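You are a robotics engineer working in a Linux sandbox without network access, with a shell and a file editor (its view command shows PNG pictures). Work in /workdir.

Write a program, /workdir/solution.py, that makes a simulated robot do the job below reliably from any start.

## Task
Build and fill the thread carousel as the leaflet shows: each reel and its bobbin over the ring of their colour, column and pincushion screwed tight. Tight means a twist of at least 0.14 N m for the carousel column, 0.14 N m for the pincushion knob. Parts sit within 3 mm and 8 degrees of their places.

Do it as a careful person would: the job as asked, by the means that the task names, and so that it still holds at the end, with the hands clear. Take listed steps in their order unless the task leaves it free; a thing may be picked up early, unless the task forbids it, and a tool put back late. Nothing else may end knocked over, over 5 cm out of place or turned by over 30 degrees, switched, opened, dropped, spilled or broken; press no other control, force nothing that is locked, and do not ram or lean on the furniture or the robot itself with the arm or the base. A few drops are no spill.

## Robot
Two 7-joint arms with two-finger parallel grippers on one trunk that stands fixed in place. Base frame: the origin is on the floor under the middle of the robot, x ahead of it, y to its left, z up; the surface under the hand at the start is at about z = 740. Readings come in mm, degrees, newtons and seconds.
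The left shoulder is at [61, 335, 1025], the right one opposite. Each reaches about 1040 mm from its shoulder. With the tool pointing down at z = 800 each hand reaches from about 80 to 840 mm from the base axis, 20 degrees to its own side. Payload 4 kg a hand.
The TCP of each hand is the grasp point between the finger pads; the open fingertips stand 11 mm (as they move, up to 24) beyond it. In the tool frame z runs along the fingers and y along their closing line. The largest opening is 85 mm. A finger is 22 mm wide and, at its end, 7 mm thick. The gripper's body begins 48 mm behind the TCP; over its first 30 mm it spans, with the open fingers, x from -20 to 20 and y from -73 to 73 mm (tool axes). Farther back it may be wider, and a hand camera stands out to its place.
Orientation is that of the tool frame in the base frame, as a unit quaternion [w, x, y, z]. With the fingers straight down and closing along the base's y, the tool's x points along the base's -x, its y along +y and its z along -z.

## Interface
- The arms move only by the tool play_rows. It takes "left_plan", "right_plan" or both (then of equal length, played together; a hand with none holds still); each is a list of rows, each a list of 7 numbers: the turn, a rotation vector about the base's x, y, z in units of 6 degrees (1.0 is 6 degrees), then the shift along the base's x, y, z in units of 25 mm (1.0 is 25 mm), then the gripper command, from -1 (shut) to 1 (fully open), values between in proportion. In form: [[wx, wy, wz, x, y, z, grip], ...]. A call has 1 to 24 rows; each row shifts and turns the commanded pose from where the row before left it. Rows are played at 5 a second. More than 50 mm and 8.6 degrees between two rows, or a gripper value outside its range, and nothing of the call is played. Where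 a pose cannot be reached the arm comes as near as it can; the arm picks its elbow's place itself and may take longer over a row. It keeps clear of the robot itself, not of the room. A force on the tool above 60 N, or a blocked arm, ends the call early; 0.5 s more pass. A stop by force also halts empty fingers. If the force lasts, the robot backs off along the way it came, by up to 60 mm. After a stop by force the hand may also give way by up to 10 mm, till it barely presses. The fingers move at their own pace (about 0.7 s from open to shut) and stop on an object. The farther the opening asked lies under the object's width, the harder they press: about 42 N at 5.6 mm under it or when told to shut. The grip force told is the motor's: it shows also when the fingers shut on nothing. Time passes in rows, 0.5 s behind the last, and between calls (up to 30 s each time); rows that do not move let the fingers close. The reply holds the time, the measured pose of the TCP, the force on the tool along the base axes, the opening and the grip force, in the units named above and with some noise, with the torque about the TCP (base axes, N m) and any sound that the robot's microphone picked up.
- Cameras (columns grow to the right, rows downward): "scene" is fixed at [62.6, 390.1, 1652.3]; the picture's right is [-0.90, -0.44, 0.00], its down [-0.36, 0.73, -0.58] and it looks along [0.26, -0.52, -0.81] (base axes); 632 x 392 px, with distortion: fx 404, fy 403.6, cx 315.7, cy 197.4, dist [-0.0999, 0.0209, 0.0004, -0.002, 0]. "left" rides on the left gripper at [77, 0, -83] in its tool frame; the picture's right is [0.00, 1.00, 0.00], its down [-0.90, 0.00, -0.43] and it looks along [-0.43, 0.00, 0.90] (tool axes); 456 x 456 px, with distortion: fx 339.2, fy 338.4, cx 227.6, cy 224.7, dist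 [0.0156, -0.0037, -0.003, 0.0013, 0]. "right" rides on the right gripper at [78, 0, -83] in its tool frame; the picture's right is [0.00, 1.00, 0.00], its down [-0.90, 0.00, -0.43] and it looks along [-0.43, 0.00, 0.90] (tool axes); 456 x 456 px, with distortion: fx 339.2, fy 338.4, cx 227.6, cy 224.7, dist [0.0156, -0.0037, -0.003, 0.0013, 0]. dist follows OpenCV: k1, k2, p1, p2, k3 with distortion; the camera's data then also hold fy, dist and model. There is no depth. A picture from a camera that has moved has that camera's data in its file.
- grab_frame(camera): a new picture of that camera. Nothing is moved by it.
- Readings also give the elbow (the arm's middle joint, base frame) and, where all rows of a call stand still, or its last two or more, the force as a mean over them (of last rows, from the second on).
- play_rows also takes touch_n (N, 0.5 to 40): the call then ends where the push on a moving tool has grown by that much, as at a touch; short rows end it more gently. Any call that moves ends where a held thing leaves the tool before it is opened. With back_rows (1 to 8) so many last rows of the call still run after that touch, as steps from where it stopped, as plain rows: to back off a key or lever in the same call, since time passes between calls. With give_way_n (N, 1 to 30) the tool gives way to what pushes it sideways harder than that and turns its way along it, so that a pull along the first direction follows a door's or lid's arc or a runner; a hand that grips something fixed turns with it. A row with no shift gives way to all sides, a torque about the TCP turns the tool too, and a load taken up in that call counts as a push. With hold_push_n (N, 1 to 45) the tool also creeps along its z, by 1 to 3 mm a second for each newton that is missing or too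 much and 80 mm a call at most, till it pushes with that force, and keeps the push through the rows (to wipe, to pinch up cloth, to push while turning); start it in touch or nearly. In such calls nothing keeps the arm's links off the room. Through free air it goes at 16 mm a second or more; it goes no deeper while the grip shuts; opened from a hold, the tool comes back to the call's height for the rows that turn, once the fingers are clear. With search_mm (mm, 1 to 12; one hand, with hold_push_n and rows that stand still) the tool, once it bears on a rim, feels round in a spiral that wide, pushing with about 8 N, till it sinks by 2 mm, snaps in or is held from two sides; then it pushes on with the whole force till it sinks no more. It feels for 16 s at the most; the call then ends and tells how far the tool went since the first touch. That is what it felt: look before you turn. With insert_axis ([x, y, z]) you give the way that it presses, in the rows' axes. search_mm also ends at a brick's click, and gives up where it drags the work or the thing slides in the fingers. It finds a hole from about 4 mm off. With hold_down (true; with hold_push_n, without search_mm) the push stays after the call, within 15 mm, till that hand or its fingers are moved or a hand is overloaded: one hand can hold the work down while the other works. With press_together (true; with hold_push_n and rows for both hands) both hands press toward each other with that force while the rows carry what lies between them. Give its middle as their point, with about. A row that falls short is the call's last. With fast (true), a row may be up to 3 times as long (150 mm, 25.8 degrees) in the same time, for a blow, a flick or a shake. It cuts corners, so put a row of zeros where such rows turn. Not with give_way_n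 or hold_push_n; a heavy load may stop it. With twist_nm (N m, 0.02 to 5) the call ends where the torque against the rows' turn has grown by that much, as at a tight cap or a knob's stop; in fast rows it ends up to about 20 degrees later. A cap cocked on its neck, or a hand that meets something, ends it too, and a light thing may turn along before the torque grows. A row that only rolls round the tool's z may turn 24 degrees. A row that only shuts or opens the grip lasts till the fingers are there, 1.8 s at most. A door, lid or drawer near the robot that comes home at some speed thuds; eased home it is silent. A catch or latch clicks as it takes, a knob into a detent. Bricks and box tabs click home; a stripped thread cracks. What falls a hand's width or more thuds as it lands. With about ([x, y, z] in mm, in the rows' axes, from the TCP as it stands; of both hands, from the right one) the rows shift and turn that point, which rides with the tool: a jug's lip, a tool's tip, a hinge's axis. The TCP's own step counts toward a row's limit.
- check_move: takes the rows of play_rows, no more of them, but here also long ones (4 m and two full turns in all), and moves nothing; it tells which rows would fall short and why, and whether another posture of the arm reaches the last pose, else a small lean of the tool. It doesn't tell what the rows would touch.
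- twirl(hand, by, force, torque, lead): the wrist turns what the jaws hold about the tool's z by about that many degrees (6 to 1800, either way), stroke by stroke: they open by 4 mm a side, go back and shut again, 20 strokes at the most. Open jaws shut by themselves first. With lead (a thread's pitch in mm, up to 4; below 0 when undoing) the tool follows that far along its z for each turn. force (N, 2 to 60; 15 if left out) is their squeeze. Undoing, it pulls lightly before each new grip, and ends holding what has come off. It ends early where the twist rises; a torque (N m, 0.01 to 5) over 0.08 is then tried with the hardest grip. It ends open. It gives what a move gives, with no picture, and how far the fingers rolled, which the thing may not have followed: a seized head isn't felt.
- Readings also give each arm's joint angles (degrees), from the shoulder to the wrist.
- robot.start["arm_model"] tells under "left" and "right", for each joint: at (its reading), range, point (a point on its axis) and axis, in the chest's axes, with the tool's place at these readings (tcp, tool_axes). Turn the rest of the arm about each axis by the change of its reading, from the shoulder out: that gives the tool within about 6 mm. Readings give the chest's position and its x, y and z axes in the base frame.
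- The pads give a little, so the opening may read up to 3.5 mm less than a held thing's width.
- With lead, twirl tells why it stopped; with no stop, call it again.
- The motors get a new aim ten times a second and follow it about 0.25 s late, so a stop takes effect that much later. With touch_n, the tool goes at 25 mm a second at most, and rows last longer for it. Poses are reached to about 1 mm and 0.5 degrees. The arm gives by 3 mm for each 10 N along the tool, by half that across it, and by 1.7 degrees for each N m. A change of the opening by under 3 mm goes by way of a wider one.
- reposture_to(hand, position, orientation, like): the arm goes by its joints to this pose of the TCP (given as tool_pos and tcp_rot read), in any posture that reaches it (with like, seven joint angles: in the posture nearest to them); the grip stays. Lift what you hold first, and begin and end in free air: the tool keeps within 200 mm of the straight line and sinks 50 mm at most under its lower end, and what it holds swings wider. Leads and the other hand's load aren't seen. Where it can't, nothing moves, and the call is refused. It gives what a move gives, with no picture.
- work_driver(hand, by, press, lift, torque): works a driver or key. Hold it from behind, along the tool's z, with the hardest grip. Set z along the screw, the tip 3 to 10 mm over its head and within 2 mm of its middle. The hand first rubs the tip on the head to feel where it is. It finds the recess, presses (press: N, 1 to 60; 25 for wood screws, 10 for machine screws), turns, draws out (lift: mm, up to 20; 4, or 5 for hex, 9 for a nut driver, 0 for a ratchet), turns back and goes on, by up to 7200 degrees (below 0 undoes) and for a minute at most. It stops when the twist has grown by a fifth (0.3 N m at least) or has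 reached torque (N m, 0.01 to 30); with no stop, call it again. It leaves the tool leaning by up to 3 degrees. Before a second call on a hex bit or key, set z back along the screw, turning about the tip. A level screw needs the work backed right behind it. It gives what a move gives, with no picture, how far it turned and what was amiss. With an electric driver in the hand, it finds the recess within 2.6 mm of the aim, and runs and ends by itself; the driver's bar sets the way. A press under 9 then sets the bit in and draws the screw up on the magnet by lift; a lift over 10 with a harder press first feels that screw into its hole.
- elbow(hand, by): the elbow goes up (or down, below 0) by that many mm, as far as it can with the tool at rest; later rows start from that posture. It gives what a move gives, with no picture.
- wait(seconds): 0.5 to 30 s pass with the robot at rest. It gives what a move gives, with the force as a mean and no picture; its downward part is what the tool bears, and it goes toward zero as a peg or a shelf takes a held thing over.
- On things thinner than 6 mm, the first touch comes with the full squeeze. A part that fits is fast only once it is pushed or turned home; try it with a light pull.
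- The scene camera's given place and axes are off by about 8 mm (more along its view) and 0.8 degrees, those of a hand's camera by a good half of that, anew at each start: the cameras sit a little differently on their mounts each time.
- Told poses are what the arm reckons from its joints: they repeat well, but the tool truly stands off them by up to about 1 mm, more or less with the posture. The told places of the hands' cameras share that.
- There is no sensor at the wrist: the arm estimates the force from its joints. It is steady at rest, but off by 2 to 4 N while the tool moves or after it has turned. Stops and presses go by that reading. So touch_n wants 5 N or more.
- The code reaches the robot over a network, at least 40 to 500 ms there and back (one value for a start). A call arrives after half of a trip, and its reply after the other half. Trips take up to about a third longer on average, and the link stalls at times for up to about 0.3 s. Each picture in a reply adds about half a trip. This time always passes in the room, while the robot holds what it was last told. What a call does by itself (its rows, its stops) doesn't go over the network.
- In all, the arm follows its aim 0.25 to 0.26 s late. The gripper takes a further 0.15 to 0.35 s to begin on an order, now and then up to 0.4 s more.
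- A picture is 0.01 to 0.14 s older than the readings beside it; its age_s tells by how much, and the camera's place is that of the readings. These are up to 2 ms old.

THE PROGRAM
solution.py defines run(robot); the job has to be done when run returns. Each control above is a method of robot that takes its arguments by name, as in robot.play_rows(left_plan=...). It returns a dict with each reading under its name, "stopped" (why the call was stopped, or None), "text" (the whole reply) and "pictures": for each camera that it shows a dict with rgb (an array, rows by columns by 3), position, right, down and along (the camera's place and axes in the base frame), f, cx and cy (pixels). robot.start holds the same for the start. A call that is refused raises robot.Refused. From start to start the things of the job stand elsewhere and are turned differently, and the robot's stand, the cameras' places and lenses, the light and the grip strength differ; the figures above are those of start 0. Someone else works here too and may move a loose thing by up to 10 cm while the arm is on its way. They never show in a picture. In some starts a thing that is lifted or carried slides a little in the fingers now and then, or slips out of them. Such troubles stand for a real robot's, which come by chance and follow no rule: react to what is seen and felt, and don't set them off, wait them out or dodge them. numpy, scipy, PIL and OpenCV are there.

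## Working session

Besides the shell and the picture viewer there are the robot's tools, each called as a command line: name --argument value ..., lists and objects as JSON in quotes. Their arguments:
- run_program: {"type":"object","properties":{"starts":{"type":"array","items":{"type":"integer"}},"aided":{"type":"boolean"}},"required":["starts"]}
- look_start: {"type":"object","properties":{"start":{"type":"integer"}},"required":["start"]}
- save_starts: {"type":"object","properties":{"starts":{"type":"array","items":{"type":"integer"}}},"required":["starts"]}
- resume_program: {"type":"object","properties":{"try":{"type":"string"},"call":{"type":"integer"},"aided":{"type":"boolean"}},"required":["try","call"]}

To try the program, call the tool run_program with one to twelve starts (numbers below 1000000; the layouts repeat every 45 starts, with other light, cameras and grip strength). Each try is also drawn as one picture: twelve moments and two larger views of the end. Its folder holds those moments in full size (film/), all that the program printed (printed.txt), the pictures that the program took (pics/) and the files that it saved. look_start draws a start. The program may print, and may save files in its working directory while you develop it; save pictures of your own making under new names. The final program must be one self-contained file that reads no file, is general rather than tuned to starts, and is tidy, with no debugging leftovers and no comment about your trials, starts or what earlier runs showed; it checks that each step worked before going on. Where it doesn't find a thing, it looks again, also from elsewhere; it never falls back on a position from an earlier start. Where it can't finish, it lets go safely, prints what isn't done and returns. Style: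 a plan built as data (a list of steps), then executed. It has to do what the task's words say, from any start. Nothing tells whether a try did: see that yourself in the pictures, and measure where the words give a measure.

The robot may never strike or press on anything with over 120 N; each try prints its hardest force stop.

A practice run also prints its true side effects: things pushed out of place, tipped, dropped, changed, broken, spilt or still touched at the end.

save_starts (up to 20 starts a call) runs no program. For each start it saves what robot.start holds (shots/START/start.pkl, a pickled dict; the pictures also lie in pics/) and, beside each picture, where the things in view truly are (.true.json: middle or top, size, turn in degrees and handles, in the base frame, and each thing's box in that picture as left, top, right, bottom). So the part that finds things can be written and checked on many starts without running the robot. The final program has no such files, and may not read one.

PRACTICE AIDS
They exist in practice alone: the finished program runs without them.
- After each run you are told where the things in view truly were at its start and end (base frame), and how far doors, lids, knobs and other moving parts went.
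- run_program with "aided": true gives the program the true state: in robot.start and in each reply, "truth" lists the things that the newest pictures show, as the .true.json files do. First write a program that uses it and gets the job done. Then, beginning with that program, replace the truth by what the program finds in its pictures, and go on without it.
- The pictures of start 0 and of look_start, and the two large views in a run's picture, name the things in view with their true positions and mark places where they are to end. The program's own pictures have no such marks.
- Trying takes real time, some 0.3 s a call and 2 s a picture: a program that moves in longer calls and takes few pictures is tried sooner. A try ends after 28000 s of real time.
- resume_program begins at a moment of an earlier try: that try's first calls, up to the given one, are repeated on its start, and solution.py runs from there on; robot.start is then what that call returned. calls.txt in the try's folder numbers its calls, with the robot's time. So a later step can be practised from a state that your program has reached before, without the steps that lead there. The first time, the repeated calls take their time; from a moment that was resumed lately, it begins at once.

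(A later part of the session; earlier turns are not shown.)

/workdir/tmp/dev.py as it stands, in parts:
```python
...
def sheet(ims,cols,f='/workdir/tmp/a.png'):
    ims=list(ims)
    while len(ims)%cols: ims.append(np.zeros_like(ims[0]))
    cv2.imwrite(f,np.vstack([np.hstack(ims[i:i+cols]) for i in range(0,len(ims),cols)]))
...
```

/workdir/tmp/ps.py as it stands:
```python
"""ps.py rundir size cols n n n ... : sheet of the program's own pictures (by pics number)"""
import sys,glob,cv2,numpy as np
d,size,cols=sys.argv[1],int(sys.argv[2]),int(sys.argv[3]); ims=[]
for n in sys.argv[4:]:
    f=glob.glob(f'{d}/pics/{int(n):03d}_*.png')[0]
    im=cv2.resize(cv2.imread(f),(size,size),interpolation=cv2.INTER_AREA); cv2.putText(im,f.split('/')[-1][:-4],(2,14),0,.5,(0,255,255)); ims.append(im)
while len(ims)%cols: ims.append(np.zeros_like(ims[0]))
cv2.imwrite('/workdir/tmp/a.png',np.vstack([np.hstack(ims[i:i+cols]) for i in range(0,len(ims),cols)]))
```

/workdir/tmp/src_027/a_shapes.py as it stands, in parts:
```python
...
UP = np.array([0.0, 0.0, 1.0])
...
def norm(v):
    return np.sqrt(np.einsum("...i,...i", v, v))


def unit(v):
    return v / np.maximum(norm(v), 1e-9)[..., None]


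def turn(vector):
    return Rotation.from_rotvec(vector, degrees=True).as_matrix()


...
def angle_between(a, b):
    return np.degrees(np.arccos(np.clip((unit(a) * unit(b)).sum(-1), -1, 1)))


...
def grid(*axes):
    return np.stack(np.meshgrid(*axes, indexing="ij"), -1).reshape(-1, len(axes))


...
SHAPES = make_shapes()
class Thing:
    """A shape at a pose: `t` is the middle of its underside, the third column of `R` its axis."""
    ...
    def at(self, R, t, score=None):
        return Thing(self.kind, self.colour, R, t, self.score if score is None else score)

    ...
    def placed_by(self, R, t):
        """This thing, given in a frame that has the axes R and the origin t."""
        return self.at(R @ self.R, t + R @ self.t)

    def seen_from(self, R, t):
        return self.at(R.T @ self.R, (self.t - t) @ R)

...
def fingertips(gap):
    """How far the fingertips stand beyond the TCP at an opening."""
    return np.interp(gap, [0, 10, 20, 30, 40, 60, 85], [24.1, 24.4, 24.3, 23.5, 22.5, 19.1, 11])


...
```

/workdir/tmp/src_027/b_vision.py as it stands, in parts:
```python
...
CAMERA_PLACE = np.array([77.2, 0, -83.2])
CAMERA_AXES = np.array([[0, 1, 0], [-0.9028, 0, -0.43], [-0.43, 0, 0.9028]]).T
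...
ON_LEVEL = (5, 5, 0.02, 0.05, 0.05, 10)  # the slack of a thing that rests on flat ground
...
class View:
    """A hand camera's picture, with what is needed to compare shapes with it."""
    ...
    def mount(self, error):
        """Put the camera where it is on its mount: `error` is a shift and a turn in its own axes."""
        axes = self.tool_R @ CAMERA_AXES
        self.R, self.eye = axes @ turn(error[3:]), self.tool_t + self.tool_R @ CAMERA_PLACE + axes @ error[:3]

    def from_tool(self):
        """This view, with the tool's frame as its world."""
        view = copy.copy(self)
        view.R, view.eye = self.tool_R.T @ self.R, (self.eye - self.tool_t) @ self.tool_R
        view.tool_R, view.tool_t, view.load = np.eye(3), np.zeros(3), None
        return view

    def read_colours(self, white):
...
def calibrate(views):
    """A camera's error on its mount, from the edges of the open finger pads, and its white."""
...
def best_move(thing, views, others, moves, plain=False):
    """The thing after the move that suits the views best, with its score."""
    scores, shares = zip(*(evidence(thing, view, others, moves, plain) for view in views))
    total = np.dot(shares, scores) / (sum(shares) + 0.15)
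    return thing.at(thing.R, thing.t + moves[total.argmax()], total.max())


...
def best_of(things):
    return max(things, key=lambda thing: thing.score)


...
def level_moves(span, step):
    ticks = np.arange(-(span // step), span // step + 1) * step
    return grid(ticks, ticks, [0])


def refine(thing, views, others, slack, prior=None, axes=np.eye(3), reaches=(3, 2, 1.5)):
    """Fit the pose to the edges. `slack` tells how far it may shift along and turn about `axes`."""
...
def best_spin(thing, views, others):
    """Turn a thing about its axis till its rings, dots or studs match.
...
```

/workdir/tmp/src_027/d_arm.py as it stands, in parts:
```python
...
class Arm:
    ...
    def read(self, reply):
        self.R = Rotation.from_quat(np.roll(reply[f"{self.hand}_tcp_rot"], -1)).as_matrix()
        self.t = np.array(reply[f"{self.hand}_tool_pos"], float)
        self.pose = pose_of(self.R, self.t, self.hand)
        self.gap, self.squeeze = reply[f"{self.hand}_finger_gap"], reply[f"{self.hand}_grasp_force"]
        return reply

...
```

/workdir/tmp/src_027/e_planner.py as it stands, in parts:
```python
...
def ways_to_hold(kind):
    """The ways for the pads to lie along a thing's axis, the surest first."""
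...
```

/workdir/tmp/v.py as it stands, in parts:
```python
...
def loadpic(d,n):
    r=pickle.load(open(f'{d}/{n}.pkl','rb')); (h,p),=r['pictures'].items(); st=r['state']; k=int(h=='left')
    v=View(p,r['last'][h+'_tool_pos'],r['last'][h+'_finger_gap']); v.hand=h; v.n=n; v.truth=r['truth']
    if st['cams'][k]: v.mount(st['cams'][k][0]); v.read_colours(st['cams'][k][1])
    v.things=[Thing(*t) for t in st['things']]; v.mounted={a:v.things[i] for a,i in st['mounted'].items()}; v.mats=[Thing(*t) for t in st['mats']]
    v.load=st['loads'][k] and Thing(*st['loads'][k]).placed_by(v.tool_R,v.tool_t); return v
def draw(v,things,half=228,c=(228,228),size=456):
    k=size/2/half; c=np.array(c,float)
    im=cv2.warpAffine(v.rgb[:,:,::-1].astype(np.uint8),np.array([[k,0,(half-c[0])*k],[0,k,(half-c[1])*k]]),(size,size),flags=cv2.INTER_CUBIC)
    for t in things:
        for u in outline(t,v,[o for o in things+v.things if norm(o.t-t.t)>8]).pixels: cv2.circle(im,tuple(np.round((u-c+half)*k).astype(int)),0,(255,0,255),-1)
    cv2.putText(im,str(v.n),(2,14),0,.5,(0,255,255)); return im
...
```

```bash
cd /workdir; cat > tmp/un.py <<'EOF'
"""helpers for runs without hooks"""
exec(open('/workdir/tmp/v.py').read().split("if __name__")[0])
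import json
_cal={}
def rawview(f,gap):
    p=json.load(open(f[:-4]+'.json')); p['rgb']=cv2.imread(f)[:,:,::-1]
    u,_,v=np.linalg.svd(np.stack([p['right'],p['down'],p['along']],1)); R=u@v@CAMERA_AXES.T
    v=View(p,np.array(p['position'])-R@CAMERA_PLACE,gap); v.n=int(os.path.basename(f)[:-4].split('_')[0]); v.hand=f[:-4].split('_')[-1]; v.things=[]; return v
def pics(d): return sorted((f for f in glob.glob(d+'/pics/*.png') if 'scene' not in f and '/000_' not in f),key=lambda f:int(os.path.basename(f).split('_')[0]))
def pic(d,n,gap=85):
    f=glob.glob(f'{d}/pics/{n:03d}_*.png')[0]; v=rawview(f,gap)
    if (d,v.hand) not in _cal: _cal[d,v.hand]=calibrate([rawview(g,85.3) for g in pics(d) if v.hand in g][:6])
    e,w=_cal[d,v.hand]; v.mount(e); v.read_colours(w); return v
EOF
cat > tmp/t50.py <<'EOF'
exec(open('/workdir/tmp/un.py').read())
d='runs/027_start396'
print(SHAPES['bobbin'].grip, ways_to_hold('bobbin')[0], fingertips(20.3))
ims=[]
for ns,col in (((468,471),'yellow'),((442,445),'red'),((418,421),'blue'),((392,395),'green')):
    V=[pic(d,n,19.5) for n in ns]; W=[v.from_tool() for v in V]
    h=ways_to_hold('bobbin')[0]
    load=Thing('bobbin',col,np.eye(3),np.zeros(3)).seen_from(h.R,h.t)
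    print(col,'nominal',load.t,load.axis,[v.tool_t for v in V])
    firm=refine(load,W,(),(0.8,0.5,0.4,0.4,0.8,3),reaches=(2,1.5)); print(' firm',firm.score,firm.t)
    moves=grid(np.arange(-9,10),[0],np.arange(-8,15)); pads=12*UP
    out=[]
    for a in range(-45,46,3):
        t=best_move(load.seen_from(np.eye(3),pads).placed_by(turn([0,a,0]),pads),W,(),moves)
        t=refine(t,W,(),(3,0.5,3,0.4,5,3)); out.append(t)
        if col=='yellow': print('  ',a,'%.2f'%t.score,t.middle,t.axis*57.3)
    b=best_of(out); print(' best',b.score,b.middle,b.axis*57.3)
    for w in W[1:]: ims+= [draw(w,[load],50,(228,300),300),draw(w,[b],50,(228,300),300)]
sheet(ims,4)
EOF
python3 tmp/t50.py; grep -n -A12 '"bobbin"' src/a_shapes.py | head -40
```

```text
(20, 0, 11.5) Hold(cost=np.float64(0.13799999999999996), lean=0, R=array([[ 1.,  0.,  0.],
       [ 0., -1.,  0.],
       [ 0.,  0., -1.]]), t=array([ 0. ,  0. , 25.3])) 24.276
yellow nominal [ 0.   0.  25.3] [ 0.  0. -1.] [array([378.3, -10.2, 918. ]), array([378.4, -12.1, 918.1])]
 firm 0.4766679545528191 [-0.4 -0.1 25.4]
   -45 0.50 [-6.3 -0.4 20. ] [ 38.2   2.  -42.7]
   -42 0.49 [-6.1 -0.2 29.1] [ 37.7  -0.3 -43.1]
   -39 0.50 [-8.3 -0.2 31.5] [ 38.3  -0.5 -42.6]
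   -36 0.52 [-8.3 -0.2 32.2] [ 33.3  -0.4 -46.6]
   -33 0.41 [-9.8 -0.  32.4] [ 31.4   0.7 -47.9]
   -30 0.62 [-4.8 -0.4 25.7] [ 28.9   0.3 -49.5]
   -27 0.60 [-7.3  0.1 29.7] [ 25.4  -0.  -51.4]
   -24 0.61 [-1.6 -0.  21.9] [ 25.2  -0.6 -51.4]
   -21 0.68 [ 0.5 -0.2 14.7] [ 13.7   0.8 -55.6]
   -18 0.64 [-3.1 -0.  18.6] [ 14.5   0.  -55.4]
   -15 0.72 [ 0.  -0.1 15.4] [  8.1   0.1 -56.7]
   -12 0.72 [ 1.  -0.  14.2] [  7.    0.  -56.9]
   -9 0.74 [-0.9 -0.1 16.5] [  5.5   0.2 -57. ]
   -6 0.65 [-7.7 -0.  25.6] [  3.9   0.  -57.2]
   -3 0.64 [-8.  -0.1 26.4] [  0.4  -0.1 -57.3]
   0 0.69 [-5.4 -0.1 23.7] [ -3.9  -0.1 -57.2]
   3 0.69 [-5.2 -0.1 23.6] [ -4.7  -0.2 -57.1]
   6 0.69 [-5.5 -0.1 24.2] [ -6.1  -0.3 -57. ]
   9 0.65 [ 2.4 -0.1 13.6] [ -7.6  -0.1 -56.8]
   12 0.63 [-5.  -0.1 23.9] [-10.1  -0.3 -56.4]
   15 0.64 [-1.2  0.  18.9] [-12.9  -0.8 -55.8]
   18 0.58 [-2.3  0.1 20.8] [-16.6  -0.3 -54.8]
   21 0.55 [ 0.6  0.1 16.8] [-19.3  -0.4 -53.9]
   24 0.48 [-4.9  0.2 24.8] [-23.1  -0.1 -52.4]
   27 0.49 [ 2.9  0.  13.2] [-26.5   0.4 -50.8]
   30 0.43 [-2.3  0.1 21. ] [-30.   -0.2 -48.8]
   33 0.41 [-2.1  0.1 21.1] [-32.3  -0.2 -47.3]
   36 0.41 [-2.6  0.3 22.8] [-34.6  -0.3 -45.7]
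   39 0.39 [ 4.7  0.  13.1] [-36.4   0.2 -44.3]
   42 0.39 [-1.9 -0.  23. ] [-37.6  -0.3 -43.3]
   45 0.44 [-2.5 -0.1 26.1] [-39.5   0.7 -41.5]
 best 0.7427410658770073 [-0.9 -0.1 16.5] [  5.5   0.2 -57. ]
red nominal [ 0.   0.  25.3] [ 0.  0. -1.] [array([398.5,  71.1, 909.2]), array([401.9,  73.2, 909.5])]
 firm 0.4659202220502271 [ 0.3 -0.  25.3]
 best 0.7797604906599939 [ 3.2 -0.  20.4] [ 25.6   0.  -51.3]
blue nominal [ 0.   0.  25.3] [ 0.  0. -1.] [array([483. ,  54.8, 919. ]), array([483.8,  54.5, 919. ])]
 firm 1.0286399585459172 [-0.7  0.  25.5]
 best 1.0648432780018335 [-2.1  0.  21.2] [  2.2   0.  -57.3]
green nominal [ 0.   0.  25.3] [ 0.  0. -1.] [array([463.5, -31.7, 918.1]), array([464.1, -31.9, 919. ])]
 firm 0.6196390360054747 [-0.   0.  25.5]
 best 0.6628328086181787 [-3.9  0.1 25.6] [  4.6  -0.  -57.1]
219:        "bobbin": Shape(bobbin, "own", (0, 37, 65, 90), (20, 0, 11.5), dots, 60, reversible=True),
220-        "small tier": Shape(small, "wood", (0, 10), (26, 10, 31.7), studs, 120),
221-        "knob": Shape(knob, "red", (0, 22, 90, 135, 180), (40, 6, 18)),
222-        "thimble": Shape(thimble, "white", (0, 30, 65, 94, 180), (19, 0, 21)),
223-    }
224-
225-
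226-SHAPES = make_shapes()
227-
228-
229-class Thing:
230-    """A shape at a pose: `t` is the middle of its underside, the third column of `R` its axis."""
231-
```

View /workdir/tmp/a.png

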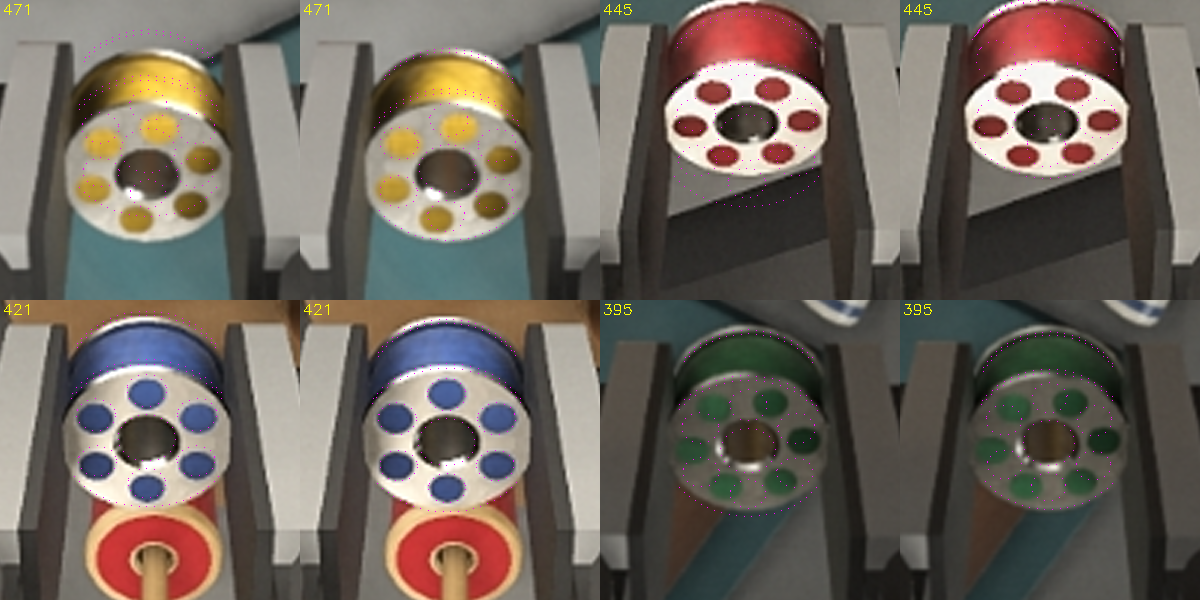

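```bash
cd /workdir; cat tmp/t40.py | head -40; ls runs | tail -50 | tr '\n' ' '; python3 - <<'EOF'
import pickle,glob
f=sorted(glob.glob('/workdir/runs/026_start271/[0-9]*.pkl'))[20]
r=pickle.load(open(f,'rb')); print(r['truth'][:2])
EOF
ls runs/027_start392/pics | grep png | tail -48 | tr '\n' ' '; sed -n '540,726p' runs/027_start392/calls.txt | awk '{printf "%s:%d:%s ", $1,$2,substr($4,1,2)}'
```

```text
import glob,re,collections,numpy as np
np.set_printoptions(suppress=True,precision=1)
N=collections.defaultdict(list); OFF=collections.defaultdict(list)
for d in sorted(glob.glob('/workdir/runs/02[3-9]_start*')):
    try: L=open(d+'/log.txt').read().split('\n')
    except: continue
    load=None;k=0
    for l in L:
        m=re.match(r'  grip .*-> None <([a-z ]+) \[([^\]]*)\] tilt (\S+) s (\S+)>',l)
        if m: load=np.array(m[2].split(),float); tl=float(m[3]); k=0
        m=re.match(r'  check_load .*\((v[^)]*)\)\) -> None <([a-z ]+) \[([^\]]*)\] tilt (\S+) s (\S+)>\[[^\]]*\](.*) cpu',l)
        if m:
            t=np.array(m[3].split(),float)
            e=re.search(r'ERR \[([^\]]*)\]',m[6]); e=e and np.array(e[1].split(),float)
            if abs(t-load).max()>.05: print(d[-12:].replace('_start','/'),m[1],m[2],'was',load,tl,'shift',t-load,'%.0f'%(float(m[4])-tl),'s',m[5],m[6])
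            elif e is not None and k==0 and np.linalg.norm(e)>3: print('   MISSED',d[-12:].replace('_start','/'),m[1],m[2],load,tl,m[6])
            load=t; tl=float(m[4])
        m=re.match(r'  insert \((\w+), ([a-z ]+), \[([^\]]*)\]\) -> (\w+) off \[([^\]]*)\]',l)
        if m:
            k+=1; kind=m[2] if 'tier' in m[2] else m[2].split()[-1]
            if kind=='peg' and m[4]=='False': OFF[m[1]].append(np.array(m[5].split(),float)-np.array(m[3].split(),float))
            if m[4]=='True' or k==16: N[kind].append(k)
for k,v in N.items(): print(k,sorted(collections.Counter(v).items()))
for h,v in OFF.items(): print(h,np.median(v,0),np.std(v,0))
021_start9 022_start0 023_start181 023_start183 023_start186 023_start189 023_start192 023_start194 023_start196 023_start200 023_start208 023_start211 023_start215 023_start217 024_start241 024_start245 025_start229 025_start233 025_start235 025_start236 025_start240 025_start242 025_start243 025_start247 025_start248 025_start250 025_start252 025_start255 026_start271 026_start274 026_start277 026_start280 026_start284 026_start288 026_start291 026_start296 026_start300 026_start304 026_start308 026_start313 027_start362 027_start365 027_start373 027_start379 027_start384 027_start389 027_start392 027_start396 027_start401 027_start404 [{'name': 'carousel foot', 'centre': [633.0, 108.0, 774.0], 'size': [150.0, 150.0, 68.0], 'yaw': -10.0, 'tilt': 0, 'foot_top_z': [740.0, 808.0]}, {'name': 'nylon bearing washer', 'centre': [732.0, -272.0, 742.0], 'size': [32.0, 32.0, 5.0], 'yaw': 159.0, 'tilt': 0, 'foot_top_z': [740.0, 745.0]}]
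474_right.png 480_left.png 483_left.png 486_left.png 489_left.png 492_left.png 496_left.png 499_left.png 507_left.png 512_left.png 516_left.png 519_left.png 529_left.png 532_left.png 549_left.png 552_left.png 559_right.png 562_right.png 578_left.png 581_left.png 599_left.png 602_left.png 619_left.png 622_left.png 640_left.png 643_left.png 660_left.png 663_left.png 681_left.png 684_left.png 697_left.png 703_right.png 706_right.png 714_right.png 717_right.png 722_right.png 729_left.png 732_left.png 740_left.png 745_left.png 749_left.png 752_left.png 760_left.png 763_left.png 768_left.png 773_left.png 776_left.png 779_left.png 540:1194:ch 541:1196:pl 542:1200:pl 543:1202:pl 544:1204:pl 545:1208:pl 546:1209:re 547:1209:ch 548:1213:pl 549:1215:pl 550:1215:gr 551:1217:ch 552:1219:pl 553:1219:gr 554:1223:pl 555:1224:pl 556:1226:pl 557:1227:pl 558:1229:pl 559:1230:pl 560:1230:ch 561:1232:pl 562:1236:pl 563:1238:pl 564:1240:pl 565:1243:pl 566:1244:re 567:1244:ch 568:1247:pl 569:1249:pl 570:1249:gr 571:1251:ch 572:1252:pl 573:1252:gr 574:1256:pl 575:1257:pl 576:1259:pl 577:1261:pl 578:1262:pl 579:1264:pl 580:1264:ch 581:1266:pl 582:1269:pl 583:1271:pl 584:1273:pl 585:1277:pl 586:1279:re 587:1279:ch 588:1283:pl 589:1286:pl 590:1286:gr 591:1287:ch 592:1288:pl 593:1289:gr 594:1292:pl 595:1294:pl 596:1296:pl 597:1297:pl 598:1299:pl 599:1300:pl 600:1300:ch 601:1302:pl 602:1305:pl 603:1308:pl 604:1310:pl 605:1313:pl 606:1314:re 607:1314:ch 608:1318:pl 609:1319:pl 610:1319:gr 611:1321:ch 612:1322:pl 613:1322:gr 614:1325:pl 615:1327:pl 616:1329:pl 617:1330:pl 618:1332:pl 619:1333:pl 620:1333:ch 621:1335:pl 622:1338:pl 623:1341:pl 624:1343:pl 625:1347:pl 626:1348:re 627:1349:ch 628:1353:pl 629:1355:pl 630:1355:gr 631:1357:ch 632:1358:pl 633:1358:gr 634:1362:pl 635:1363:pl 636:1365:pl 637:1367:pl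 638:1432:tw 639:1494:tw 640:1533:tw 641:1545:tw 642:1547:pl 643:1549:pl 644:1549:gr 645:1558:pl 646:1561:re 647:1561:ch 648:1566:pl 649:1569:pl 650:1569:gr 651:1572:ch 652:1573:pl 653:1574:gr 654:1578:pl 655:1579:pl 656:1581:pl 657:1583:pl 658:1585:pl 659:1585:ch 660:1589:pl 661:1589:gr 662:1589:ch 663:1593:pl 664:1593:gr 665:1599:pl 666:1602:pl 667:1603:pl 668:1605:pl 669:1605:gr 670:1614:pl 671:1616:re 672:1616:ch 673:1620:pl 674:1622:pl 675:1622:gr 676:1624:ch 677:1625:pl 678:1625:gr 679:1629:pl 680:1630:pl 681:1632:pl 682:1634:pl 683:1635:pl 684:1636:ch 685:1641:pl 686:1641:gr 687:1645:pl 688:1647:pl 689:1649:pl 690:1651:pl 691:1651:gr 692:1656:ch 693:1660:pl 694:1662:pl 695:1662:gr 696:1664:ch 697:1665:pl 698:1665:gr 699:1669:pl 700:1670:pl 701:1672:pl 702:1673:pl 703:1675:pl 704:1676:ch 705:1681:pl 706:1681:gr 707:1682:ch 708:1685:pl 709:1685:gr 710:1692:pl 711:1695:pl 712:1696:pl 713:1698:pl 714:1698:gr 715:1702:ch 716:1703:pl 717:1705:pl 718:1705:gr 719:1706:ch 720:1709:pl 721:1709:gr 722:1710:ch 723:1713:pl 724:1714:gr 725:1727:pl 726:1729:re 
```

```bash
cd /workdir; python3 tmp/ps.py runs/027_start392 320 4 516 519 529 532 549 552 559 562 578 581 684 697;  sed -n '478,540p' runs/027_start392/calls.txt | awk '{printf "%s:%d:%s ", $1,$2,substr($4,1,2)}'; python3 tmp/t40.py | grep -v peg | cut -c1-170 | head -70
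```

```text
478:1019:pl 479:1021:pl 480:1021:ch 481:1027:pl 482:1029:pl 483:1029:gr 484:1030:ch 485:1032:pl 486:1032:gr 487:1038:pl 488:1040:pl 489:1042:pl 490:1045:pl 491:1046:pl 492:1048:pl 493:1083:tw 494:1085:pl 495:1086:pl 496:1088:pl 497:1092:pl 498:1095:re 499:1095:ch 500:1099:pl 501:1101:pl 502:1101:gr 503:1102:ch 504:1107:pl 505:1107:gr 506:1140:pl 507:1141:re 508:1142:ch 509:1145:pl 510:1147:pl 511:1147:gr 512:1149:ch 513:1150:pl 514:1150:gr 515:1154:pl 516:1156:pl 517:1158:pl 518:1160:pl 519:1161:pl 520:1162:pl 521:1162:ch 522:1164:pl 523:1166:pl 524:1168:pl 525:1170:pl 526:1174:pl 527:1176:re 528:1176:ch 529:1179:pl 530:1179:gr 531:1181:ch 532:1182:pl 533:1183:gr 534:1187:pl 535:1188:pl 536:1190:pl 537:1192:pl 538:1193:pl 539:1194:pl 540:1194:ch 023/181 v100, v103 column was [ 0.1 -0.  86.6] 179.9 shift [ 1.7 -1.3 -2.5] -1 s 0.87  ERR [ 1.4 -0.2  1.1] tilt 1/1
023/181 v609 knob was [-2.  -0.  36.2] 173.1 shift [ 6.5 -0.5 -0.5] -12 s 0.77 
023/183 v486 knob was [ 1.9  0.  32.8] 173.1 shift [-6.4 -0.   1.4] -11 s 0.99 
023/192 v395 column was [38.9 -0.  72. ] 139.6 shift [ 22.4  -0.2 -30.8] -29 s 0.51 
023/192 v419 column was [40.1 -0.  65.2] 139.8 shift [ 23.6   0.8 -30.6] -27 s 0.55 
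023/196 v51 washer was [10.6  0.  24. ] 130.0 shift [-4.2 -0.1  9.1] -7 s 1.05  ERR [ 0.7 -2.8 -9.6] tilt 97/89
   MISSED 023/196 v71 washer [ 3.1 -0.  22.1] 90.1  ERR [-0.6  2.3 -3.7] tilt 90/89
   MISSED 023/196 v90 washer [ 3.9 -0.  21.2] 90.0  ERR [-0.6  1.8 -5. ] tilt 90/90
   MISSED 023/196 v109 washer [ 4.1 -0.  20.9] 89.8  ERR [-0.2  2.2 -4.5] tilt 90/90
   MISSED 023/196 v128 washer [ 3.2  0.  21. ] 89.9  ERR [ 0.4  1.6 -3.6] tilt 90/90
   MISSED 023/196 v147 washer [ 3.3 -0.  21.2] 90.1  ERR [ 0.1  2.5 -4.5] tilt 90/90
   MISSED 023/196 v166 washer [ 3.3 -0.  21.2] 89.9  ERR [-0.7  1.8 -3.1] tilt 90/90
   MISSED 023/196 v185 washer [ 3.9  0.  20.9] 90.4  ERR [-0.3  1.3 -3. ] tilt 90/90
   MISSED 023/196 v204 washer [ 3.5  0.  21.3] 89.8  ERR [ 0.1  2.7 -3.2] tilt 90/90
023/211 v99, v102 column was [-0.9  0.  86.9] 180.0 shift [ 1.6 -0.2 -3.1] -1 s 0.95 
023/215 v526, v529 thimble was [ 6.7 -0.  28.7] 173.0 shift [-6.2  0.  -2.8] -18 s 0.55 
023/215 v544, v547 thimble was [ 0.5 -0.  25.9] 155.1 shift [ 1.8  0.3 -5.7] -8 s 0.73 
023/215 v562, v565 thimble was [ 2.3  0.3 20.2] 146.9 shift [ 1.9  0.  -4. ] -2 s 0.82 
023/215 v571, v574 thimble was [ 4.2  0.3 16.2] 144.7 shift [-3.8 -0.1 -0.5] -8 s 0.60 
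   MISSED 025/233 v67, v70 washer [-4.1 -0.  25.3] 179.9  ERR [-2.9 -1.5  0.4] tilt 0/1
025/233 v89, v92 washer was [-4.1 -0.  25.3] 179.9 shift [ 5.2  0.1 -3.3] -5 s 0.76  ERR [1.2 2.6 3.2] tilt 5/1
025/233 v832 yellow bobbin was [ 3.1  0.  24.7] 158.1 shift [-4.3  0.1 -3. ] -20 s 0.85  ERR [1.2 2.7 0.7] tilt 20/175
025/233 v839 yellow bobbin was [-1.2  0.1 21.7] 138.3 shift [-2.2  0.   4.5] 3 s 1.06  ERR [ 1.9  3.6 -3.7] tilt 17/175
025/233 v971 knob was [12.4 -0.  26.1] 106.1 shift [-3.5  0.4  4.2] -1 s 0.83 
   MISSED 025/240 v106 large tier [ 0.5  0.  40.3] 179.9  ERR [-1.6  1.5 -2.3] tilt 1/1
025/240 v1496, v1499 blue bobbin was [ 0.2 -0.  25.2] 179.7 shift [-8.7  0.1  0.3] -2 s 1.03  ERR [-0.9  0.6 -0.1] tilt 2/0
025/240 v1809 blue bobbin was [-2.9 -0.  29.3] 158.0 shift [-2.4 -0.1  0.9] -7 s 1.03  ERR [-2.4  0.5 -2. ] tilt 8/0
   MISSED 025/243 v649 green reel [-3.3 -0.  30.9] 140.0  ERR [ 1.8  2.9 -1.3] tilt 0/0
   MISSED 025/247 v1152 yellow reel [-49.4   0.   48.7] 121.8  ERR [-1.4 -2.4  1.8] tilt 0/180
025/247 v1951, v1954 red bobbin was [-7.8 -0.  29.2] 173.0 shift [-0.7  0.1  3.8] -26 s 0.54  ERR [-4.9  1.7 -4. ] tilt 27/131
025/247 v1961, v1964 red bobbin was [-8.5  0.1 33. ] 146.5 shift [ 7.6 -0.2 -7. ] -22 s 0.89  ERR [-0.3 -2.2  0.7] tilt 48/132
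025/252 v358 green reel was [-9.1 -0.  27.4] 140.1 shift [-10.7   0.    3.2] -4 s 0.64  ERR [-2.7 -1.9 -9.7] tilt 4/1
025/252 v624, v627 yellow bobbin was [-0.5 -0.  26.3] 179.9 shift [-1.2  0.  -2.9] -1 s 0.70  ERR [-2.7 -0.5 -2.2] tilt 1/0
025/252 v836, v839 thimble was [ 3.9  0.  28.3] 172.9 shift [-0.2 -0.1 -5.3] -28 s 0.80 
025/252 v856, v859 thimble was [ 3.7 -0.1 23. ] 145.3 shift [-2.5 -0.1  3.4] 3 s 0.84 
   MISSED 026/271 v578, v581 yellow bobbin [-2.6 -0.  29.3] 166.0  ERR [ 0.4  1.4 -3.7] tilt 0/1
026/300 v99, v102 column was [ 0.6  0.  86.2] 179.6 shift [ 2.3  0.1 -4. ] 0 s 0.89 
026/304 v355, v358 blue bobbin was [-1. -0. 28.] 158.1 shift [-3.   0.   2.6] 2 s 0.93  ERR [-3.  -0.2 -1.1] tilt 3/3
026/308 v549, v552 red reel was [-0.3 -0.  57.3] 180.0 shift [ 1.2  0.3 -3. ] -1 s 1.02  ERR [-1.2 -0.6  0.1] tilt 1/0
washer [(1, 33), (3, 1)]
large tier [(1, 36)]
column [(1, 31)]
reel [(1, 121)]
bobbin [(1, 122), (2, 3), (6, 1), (13, 1)]
small tier [(1, 28)]
knob [(1, 25), (2, 2), (5, 1)]
thimble [(1, 87), (3, 1)]
right [0.9 0.9 9.1] [0.9 0.6 5. ]
left [ 1.4 -0.4 17.4] [0.6 0.4 4.9]
```

View /workdir/tmp/a.png

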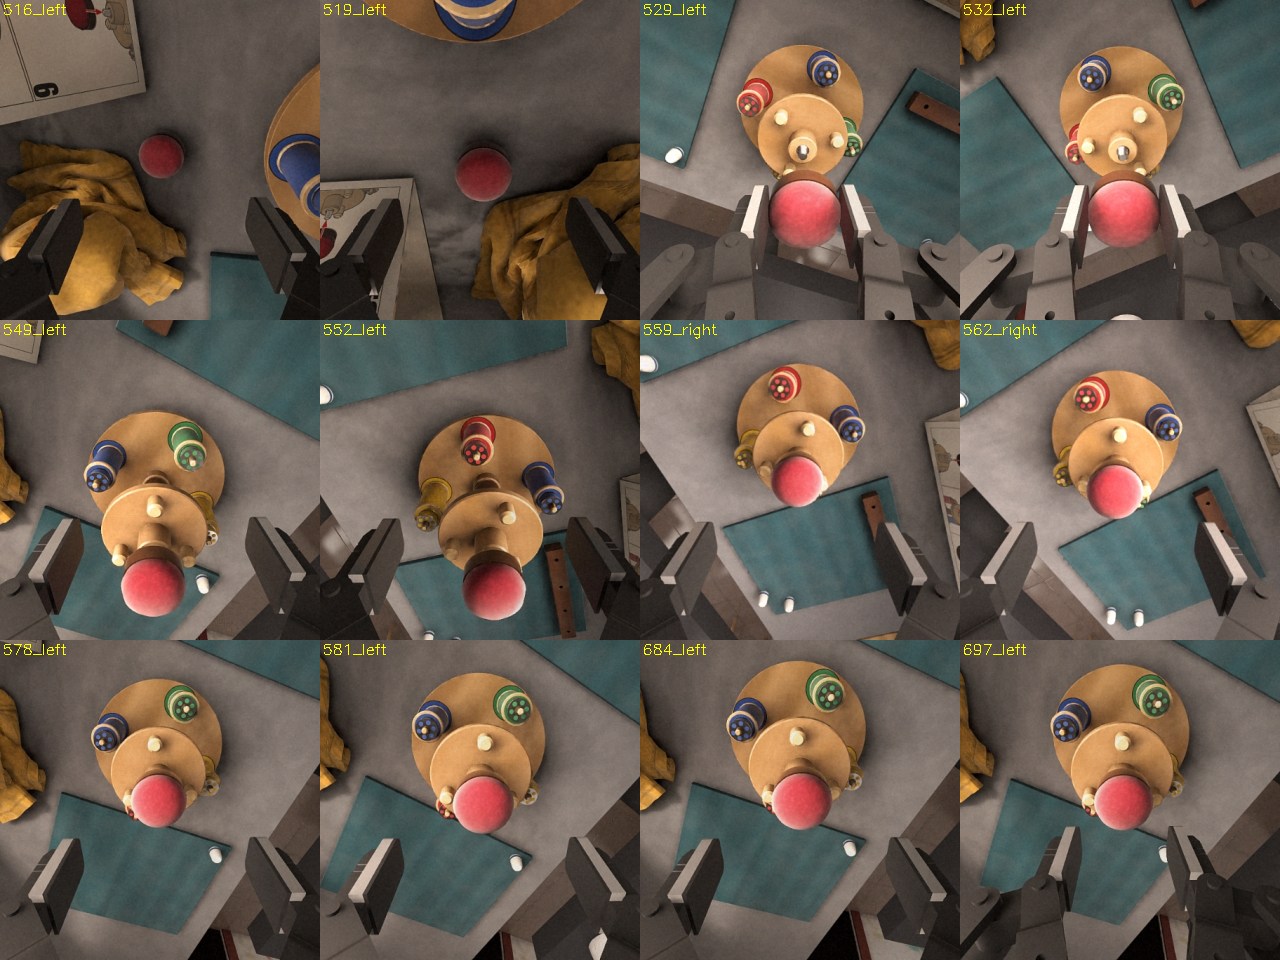

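```bash
cd /workdir; cat > solution.py <<'EOF'
import pickle
def show(r, h, key):
    print(r['time_s'], r[h + '_tool_pos'], r[h + '_force'], r[h + '_ft_torque'], r[h + '_finger_gap'], r[h + '_grasp_force'], r.get('stopped'))
    print('   ', [(t['name'], t['centre'], t['tilt']) for t in r.get('truth') or [] if key in t['name']])
def run(robot):
    if robot.start['time_s'] < 950:
        show(robot.start, 'right', 'bobbin')
        r = robot.grab_frame(camera='right'); show(r, 'right', 'bobbin')
        for dz in (15, 25):
            robot.play_rows(right_plan=[[0, 0, 0, 0, 0, dz / 100, 2 * 6 / 85 - 1]] * 4)
            r = robot.grab_frame(camera='right'); show(r, 'right', 'bobbin')
    else:
        r = robot.grab_frame(camera='left'); show(r, 'left', 'knob')
        r = robot.twirl(hand='left', by=1800, force=25, torque=0.28, lead=1.25)
        show(r, 'left', 'knob'); print([x for x in r['text'].split('\n') if not x.startswith(('left_', 'right_', 'chest', 'truth'))])
        r = robot.grab_frame(camera='left'); show(r, 'left', 'knob')
EOF
grep -h "twirl" runs/026_start271/log.txt runs/026_start274/log.txt | cut -c1-260
```

```text
    #110 286s twirl l {'by': 1800, 'force': 25, 'torque': 0.28, 'lead': 1.25} n0 [632.8, 108.2, 884.3] F [1.9, -1.8, 3.0] Tz -0.12 g 38.1 0.1  ['fingers rolled: 790.0', 'strokes: 5']
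    #111 352s twirl l {'by': 1800, 'force': 25, 'torque': 0.28, 'lead': 1.25} n0 [633.0, 107.1, 884.1] F [0.8, 1.5, -0.7] Tz -0.04 g 38.1 0.0 the twist at the wrist rose to the torque asked for ['fingers rolled: 553.0', 'strokes: 6']
    #112 366s twirl l {'by': 1800, 'force': 25, 'torque': 0.28, 'lead': 1.25} n0 [633.0, 107.1, 884.1] F [0.9, -0.2, -1.1] Tz -0.3 g 38.5 0.1 the twist at the wrist rose to the torque asked for ['fingers rolled: 1.0', 'strokes: 2']
    #668 1537s twirl l {'by': 1800, 'force': 25, 'torque': 0.28, 'lead': 1.25} n0 [633.9, 107.1, 936.0] F [0.4, -1.0, 2.8] Tz -0.51 g 58.5 0.1  ['fingers rolled: 830.0', 'strokes: 6']
    #669 1600s twirl l {'by': 1800, 'force': 25, 'torque': 0.28, 'lead': 1.25} n0 [634.1, 107.2, 934.3] F [0.2, -0.9, 2.3] Tz -0.47 g 58.5 0.1  ['fingers rolled: 710.0', 'strokes: 5']
    #670 1666s twirl l {'by': 1800, 'force': 25, 'torque': 0.28, 'lead': 1.25} n0 [634.1, 107.2, 933.2] F [0.7, 0.4, -2.0] Tz -0.07 g 58.8 0.1 the twist at the wrist rose to the torque asked for ['fingers rolled: 541.0', 'strokes: 6']
    #671 1680s twirl l {'by': 1800, 'force': 25, 'torque': 0.28, 'lead': 1.25} n0 [633.9, 107.1, 933.5] F [1.1, 0.4, -2.4] Tz -0.16 g 59.6 0.2 the twist at the wrist rose to the torque asked for ['fingers rolled: 1.0', 'strokes: 2']
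    #110 297s twirl l {'by': 1800, 'force': 25, 'torque': 0.28, 'lead': 1.25} n0 [493.7, 18.0, 885.1] F [0.3, 1.2, -0.9] Tz -0.4 g 38.5 0.2  ['fingers rolled: 840.0', 'strokes: 6']
    #111 353s twirl l {'by': 1800, 'force': 25, 'torque': 0.28, 'lead': 1.25} n0 [493.5, 17.5, 883.9] F [0.4, 0.7, -0.5] Tz -0.13 g 38.5 0.1 the twist at the wrist rose to the torque asked for ['fingers rolled: 502.0', 'strokes: 5']
    #112 368s twirl l {'by': 1800, 'force': 25, 'torque': 0.28, 'lead': 1.25} n0 [493.2, 17.5, 883.8] F [0.1, 1.1, -0.7] Tz -0.26 g 38.7 0.1 the twist at the wrist rose to the torque asked for ['fingers rolled: 21.0', 'strokes: 2']
    #499 1292s twirl l {'by': 1800, 'force': 25, 'torque': 0.28, 'lead': 1.25} n0 [493.5, 17.9, 934.7] F [1.7, 1.4, -1.4] Tz -0.38 g 59.5 0.0  ['fingers rolled: 870.0', 'strokes: 6']
    #500 1356s twirl l {'by': 1800, 'force': 25, 'torque': 0.28, 'lead': 1.25} n0 [493.7, 18.1, 932.8] F [1.7, 1.5, -1.2] Tz -0.58 g 58.8 0.1  ['fingers rolled: 720.0', 'strokes: 5']
    #501 1412s twirl l {'by': 1800, 'force': 25, 'torque': 0.28, 'lead': 1.25} n0 [493.6, 17.9, 931.6] F [1.1, -0.1, -0.5] Tz -0.19 g 58.8 0.1 the twist at the wrist rose to the torque asked for ['fingers rolled: 476.0', 'strokes: 5']
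    #502 1426s twirl l {'by': 1800, 'force': 25, 'torque': 0.28, 'lead': 1.25} n0 [493.9, 18.3, 931.8] F [0.5, 0.9, -1.2] Tz -0.21 g 59.5 0.1 the twist at the wrist rose to the torque asked for ['fingers rolled: 2.0', 'strokes: 2']
```

resume_program --try "027_start396" --call 432 --aided true

```text
start 396: the program crashed; ended at 868 s after 1 calls; force stops 0; side effects: tc bobbin yellow is still touched; picture: runs/028_start396/film.png
truly, at the start (base frame, mm): carousel foot middle [432.0, 22.0, 774.0], turned -90.0 degrees; nylon bearing washer middle [576.0, -346.0, 742.0], turned 7.0 degrees; large carousel tier middle [290.0, 225.0, 764.0], turned -62.0 degrees; small carousel tier middle [531.0, 369.0, 765.0], turned 85.0 degrees; wooden reel peg middle [509.0, -133.0, 791.0], turned -90.0 degrees; cotton reel middle [293.0, -59.0, 755.0], turned 180.0 degrees; steel bobbin middle [235.0, 39.0, 746.0], turned -116.0 degrees; wooden reel peg middle [509.0, -193.0, 791.0], turned -90.0 degrees; cotton reel middle [453.0, -105.0, 776.0], turned -37.0 degrees; steel bobbin middle [389.0, -162.0, 755.0], turned 107.0 degrees; wooden reel peg middle [509.0, -253.0, 791.0], turned -90.0 degrees; cotton reel middle [413.0, -276.0, 776.0], turned -136.0 degrees; steel bobbin middle [295.0, 85.0, 746.0], turned 157.0 degrees; wooden reel peg middle [509.0, -313.0, 791.0], turned -90.0 degrees; cotton reel middle [577.0, -394.0, 767.0], turned 90.0 degrees; steel bobbin middle [609.0, -51.0, 746.0], turned -60.0 degrees
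truly, at the end (base frame, mm): carousel foot middle [432.0, 21.0, 774.0], turned -88.0 degrees; large carousel tier middle [432.0, 21.0, 780.0], turned -59.0 degrees; small carousel tier middle [531.0, 369.0, 765.0], turned 85.0 degrees; wooden reel peg middle [463.0, -32.0, 810.0], turned -90.0 degrees; cotton reel middle [398.0, 74.0, 806.0], turned 162.0 degrees; steel bobbin middle [398.0, 73.0, 839.0], turned -116.0 degrees; cotton reel middle [379.0, -11.0, 804.0], turned -6.0 degrees; steel bobbin middle [384.0, -3.0, 855.0], turned 109.0 degrees; wooden reel peg middle [398.0, 74.0, 810.0], turned -88.0 degrees; cotton reel middle [463.0, -32.0, 806.0], turned -105.0 degrees; steel bobbin middle [461.0, -32.0, 839.0], turned 157.0 degrees; cotton reel middle [484.0, 53.0, 808.0], turned 105.0 degrees; steel bobbin middle [483.0, 52.0, 841.0], turned -15.0 degrees; china thimble middle [472.0, -443.0, 752.0], turned -1.0 degrees; china thimble middle [515.0, -67.0, 749.0], turned -4.0 degrees; carousel column middle [432.0, 21.0, 855.0], turned -88.0 degrees
867.3 [383.9, -2.9, 869.5] [0.3, -2.5, 6.5] [0.58, 0.06, -0.17] 20.4 34.0 None
    [('steel bobbin', [398.0, 73.0, 839.0], 2), ('steel bobbin', [384.0, -3.0, 855.0], 1), ('steel bobbin', [461.0, -32.0, 839.0], 2), ('steel bobbin', [483.0, 52.0, 841.0], 2)]
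Traceback (most recent call last):
  File "solution.py", line 8, in run
    r = robot.grab_frame(camera='right'); show(r, 'right', 'bobbin')
                                          ~~~~^^^^^^^^^^^^^^^^^^^^^^
  File "solution.py", line 3, in show
    print(r['time_s'], r[h + '_tool_pos'], r[h + '_force'], r[h + '_ft_torque'], r[h + '_finger_gap'], r[h + '_grasp_force'], r.get('stopped'))
          ~^^^^^^^^^^
KeyError: 'time_s'
```

resume_program --try "027_start392" --call 492 --aided true

```text
start 392: the program crashed; ended at 1049 s after 1 calls; force stops 0; side effects: tc cushion is still touched; picture: runs/029_start392/film.png
truly, at the start (base frame, mm): carousel foot middle [532.0, 72.0, 774.0], turned -90.0 degrees; nylon bearing washer middle [378.0, 136.0, 742.0], turned 60.0 degrees; large carousel tier middle [456.0, 327.0, 764.0], turned -91.0 degrees; small carousel tier middle [697.0, 350.0, 761.0], turned -38.0 degrees; wooden reel peg middle [609.0, -83.0, 791.0], turned -90.0 degrees; cotton reel middle [443.0, -377.0, 767.0], turned -2.0 degrees; steel bobbin middle [548.0, 193.0, 751.0], turned 169.0 degrees; wooden reel peg middle [609.0, -143.0, 791.0], turned -90.0 degrees; cotton reel middle [644.0, 146.0, 767.0], turned 51.0 degrees; steel bobbin middle [569.0, -123.0, 755.0], turned -176.0 degrees; wooden reel peg middle [609.0, -203.0, 791.0], turned -90.0 degrees; cotton reel middle [515.0, -90.0, 776.0], turned 156.0 degrees; steel bobbin middle [667.0, -220.0, 746.0], turned 106.0 degrees; wooden reel peg middle [609.0, -263.0, 791.0], turned -90.0 degrees; cotton reel middle [418.0, 9.0, 767.0], turned 163.0 degrees; steel bobbin middle [683.0, -162.0, 746.0], turned 106.0 degrees
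truly, at the end (base frame, mm): large carousel tier middle [535.0, 72.0, 781.0], turned -89.0 degrees; small carousel tier middle [536.0, 72.0, 887.0], turned -88.0 degrees; wooden reel peg middle [536.0, 10.0, 811.0], turned -90.0 degrees; wooden reel peg middle [597.0, 73.0, 810.0], turned -94.0 degrees; cotton reel middle [473.0, 71.0, 808.0], turned 35.0 degrees; steel bobbin middle [475.0, 71.0, 841.0], turned -178.0 degrees; cotton reel middle [536.0, 10.0, 807.0], turned 157.0 degrees; steel bobbin middle [537.0, 10.0, 840.0], turned 104.0 degrees; wooden reel peg middle [473.0, 71.0, 812.0], turned -91.0 degrees; cotton reel middle [596.0, 73.0, 806.0], turned -167.0 degrees; steel bobbin middle [597.0, 72.0, 839.0], turned 106.0 degrees; china thimble middle [386.0, 220.0, 761.0], turned 52.0 degrees; china thimble middle [394.0, -260.0, 761.0], turned -77.0 degrees; pincushion knob middle [537.0, 72.0, 927.0], turned -36.0 degrees; reel board middle [497.0, -173.0, 752.0], turned -90.0 degrees; yellow t-shirt middle [784.0, 163.0, 772.0], its own corners (two of the hem, then the upper outer ends) [[863.0, 168.0, 741.0], [791.0, 159.0, 741.0], [735.0, 261.0, 741.0], [839.0, 86.0, 741.0]], the middle of its top edge [700.0, 186.0, 745.0], 20% lying open
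Traceback (most recent call last):
  File "solution.py", line 13, in run
    r = robot.grab_frame(camera='left'); show(r, 'left', 'knob')
                                         ~~~~^^^^^^^^^^^^^^^^^^^
  File "solution.py", line 3, in show
    print(r['time_s'], r[h + '_tool_pos'], r[h + '_force'], r[h + '_ft_torque'], r[h + '_finger_gap'], r[h + '_grasp_force'], r.get('stopped'))
          ~^^^^^^^^^^
KeyError: 'time_s'
```

```bash
cd /workdir; cp tmp/solution_027.py solution.py; ls runs/028*/pics runs/029*/pics
```

```text
runs/028_start396/pics:
476_right.json
476_right.png

runs/029_start392/pics:
540_left.json
540_left.png
```

```bash
cd /workdir; cat > tmp/t51.py <<'EOF'
exec(open('/workdir/tmp/un.py').read())
d='runs/027_start396'
def fit_old(load,views):
    pads=12*UP; moves = grid(np.arange(-9, 10), [0], np.arange(-8, 15))
    swung = (load.seen_from(np.eye(3), pads).placed_by(turn([0, a, 0]), pads) for a in range(-24, 25, 3))
    return refine(best_of(best_move(trial, views, (), moves) for trial in swung), views, (), (3, 0.5, 3, 0.4, 5, 3))
def fit_new(load,views):
    slid=fit_old(load,views); sight=unit(slid.middle-views[0].eye)
    return best_of(refine(best_spin(slid.at(slid.R,slid.t+depth*sight),views,()), views, (), (3, 0.5, 3, 0.4, 5, 3)) for depth in range(-16,17,4))
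def show(name,load,W,truth):
    firm=refine(load,W,(),(0.8,0.5,0.4,0.4,0.8,3),reaches=(2,1.5))
    t0=time.time(); a,b=fit_old(load,W),fit_new(load,W)
    f=lambda s:'%.2f d%s sw%3.0f'%(s.score,(s.middle-load.middle)[::2],angle_between(s.axis,load.axis))
    print(name,load.kind,'firm %.2f'%firm.score,'| old',f(a),'| new',f(b),'| true',truth,'%.1fs'%(time.time()-t0),flush=True)
A=[pic(d,456),pic(d,460)]
th=best_move(Thing('bobbin','yellow',np.eye(3),np.array([389,-162,749.])),A,(),level_moves(5,.5)); th=refine(best_spin(th,A,()),A,(),ON_LEVEL); print(th.t,th.score)
load=th.seen_from(A[1].tool_R,th.t+25.3*UP)
show('396',load,[pic(d,n,19.5).from_tool() for n in (468,471)],'(0,-4)')
for r,ns in (('025_start233',(832,)),('025_start240',(1496,1499)),('025_start247',(1951,1954)),('025_start252',(358,)),('025_start252',(624,627)),('025_start252',(836,839)),('026_start304',(355,358)),('023_start215',(526,529)),('025_start233',(89,92)),('026_start271',(578,581)),('023_start183',(486,))):
    V=[loadpic('runs/'+r,n) for n in ns]; v=V[-1]; load=V[0].load.seen_from(V[0].tool_R,V[0].tool_t)
    c=[x for x in v.truth if load.kind in x['name'] and norm(np.array(x['centre'])-v.load.middle)<25]
    tr=c and (((np.array(c[0]['centre'])-v.tool_t)@v.tool_R-load.middle)[::2], c[0]['tilt'])
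    show(r[-3:]+'/%d'%ns[0],load,[x.from_tool() for x in V],tr)
EOF
python3 tmp/t51.py; cat tmp/ed.py
```

```text
[ 388.  -162.3  749. ] 1.141974762462199
396 bobbin firm 0.50 | old 0.75 d[-5.9  4.9] sw  2 | new 0.81 d[ 0.5 -5.1] sw  2 | true (0,-4) 0.8s
233/832 bobbin firm 0.79 | old 0.85 d[-2.6 -2. ] sw 20 | new 1.07 d[-6.2  4. ] sw 18 | true (array([-0.1, -0.2]), 175) 0.4s
240/1496 bobbin firm 0.50 | old 1.02 d[-8.8  0.2] sw  2 | new 1.05 d[-11.    2.4] sw  1 | true (array([-7.9,  0.1]), 0) 0.8s
247/1951 bobbin firm 0.31 | old 0.54 d[-2.8  4.3] sw 27 | new 0.73 d[-11.4  15.5] sw 32 | true (array([1.4, 0.2]), 131) 0.8s
252/358 reel firm 0.43 | old 0.64 d[-9.4  4.3] sw  4 | new 1.07 d[-1.1  0.4] sw  3 | true (array([-0.7, -1. ]), 1) 0.2s
252/624 bobbin firm 0.37 | old 0.70 d[-1. -3.] sw  1 | new 1.04 d[-0.8 -3.3] sw  1 | true (array([ 1.6, -5.2]), 0) 0.8s
252/836 thimble firm 0.71 | old 0.69 d[ 4.9 -2.7] sw 27 | new 0.83 d[ 7.3 -6.8] sw 28 | true [] 0.4s
304/355 bobbin firm 0.81 | old 0.93 d[-2.9  2.5] sw  2 | new 0.94 d[-0.8 -0.1] sw  2 | true (array([-0.5,  0.3]), 3) 0.8s
215/526 thimble firm 0.18 | old 0.55 d[-2.5 -1.7] sw 18 | new 0.58 d[-1.7 -2.9] sw 20 | true [] 0.4s
233/89 washer firm 0.47 | old 0.76 d[ 5.5 -3.3] sw  5 | new 0.91 d[0.9 1.3] sw  4 | true (array([ 2.8, -0.1]), 1) 0.4s
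271/578 bobbin firm 0.76 | old 0.81 d[-3.2  1.6] sw 17 | new 0.83 d[ 0.5 -4.7] sw 18 | true (array([-0.5, -4. ]), 1) 0.8s
183/486 knob firm 0.89 | old 1.00 d[-3.   2.2] sw 11 | new 1.01 d[-3.2  2.4] sw 12 | true [] 0.2s
def sub(p,a,b,n=1):
    s=open(p).read(); assert s.count(a)>=1,(p,a); open(p,'w').write(s.replace(a,b) if n==0 else s.replace(a,b,n))
def between(p,a,b,new):
    s=open(p).read(); i=s.index(a); j=s.index(b,i) if b else len(s); open(p,'w').write(s[:i]+new+s[j:])
A,B,C,D,E,F=('/workdir/src/'+x for x in ('a_shapes.py','b_vision.py','c_bench.py','d_arm.py','e_planner.py','f_job.py'))
H='/workdir/tmp/hooks.py'
```

```bash
cd /workdir; ls runs/027_start362/pics | grep png | sed -n '20,90p' | sed 's/.png//; s/_right/r/; s/_left/l/' | tr '\n' ' '; python3 - <<'EOF'
import subprocess,glob,os
n=sorted(int(os.path.basename(f).split('_')[0]) for f in glob.glob('/workdir/runs/027_start362/pics/*.png'))
n=[x for x in n if x>0][16:]
subprocess.run(['python3','/workdir/tmp/ps.py','runs/027_start362','300','4',*map(str,n[:4])])
EOF
```

```text
049r 056r 060r 065r 067r 070r 072r 074r 076r 079r 081r 085l 087l 089l 092l 094l 096l 098l 101l 106r 109r 114r 116r 119r 121r 123r 125r 127r 129r 133l 135l 137l 139l 141l 144l 146l 148l 153r 156r 161r 163r 165r 168r 170r 172r 174r 176r 180l 182l 184l 186l 188l 190l 192l 195l 199r 202r 211r 214r 220r 225l 228l 232l 235l 243l 249l 253l 256l 265l 268l 282l 
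```

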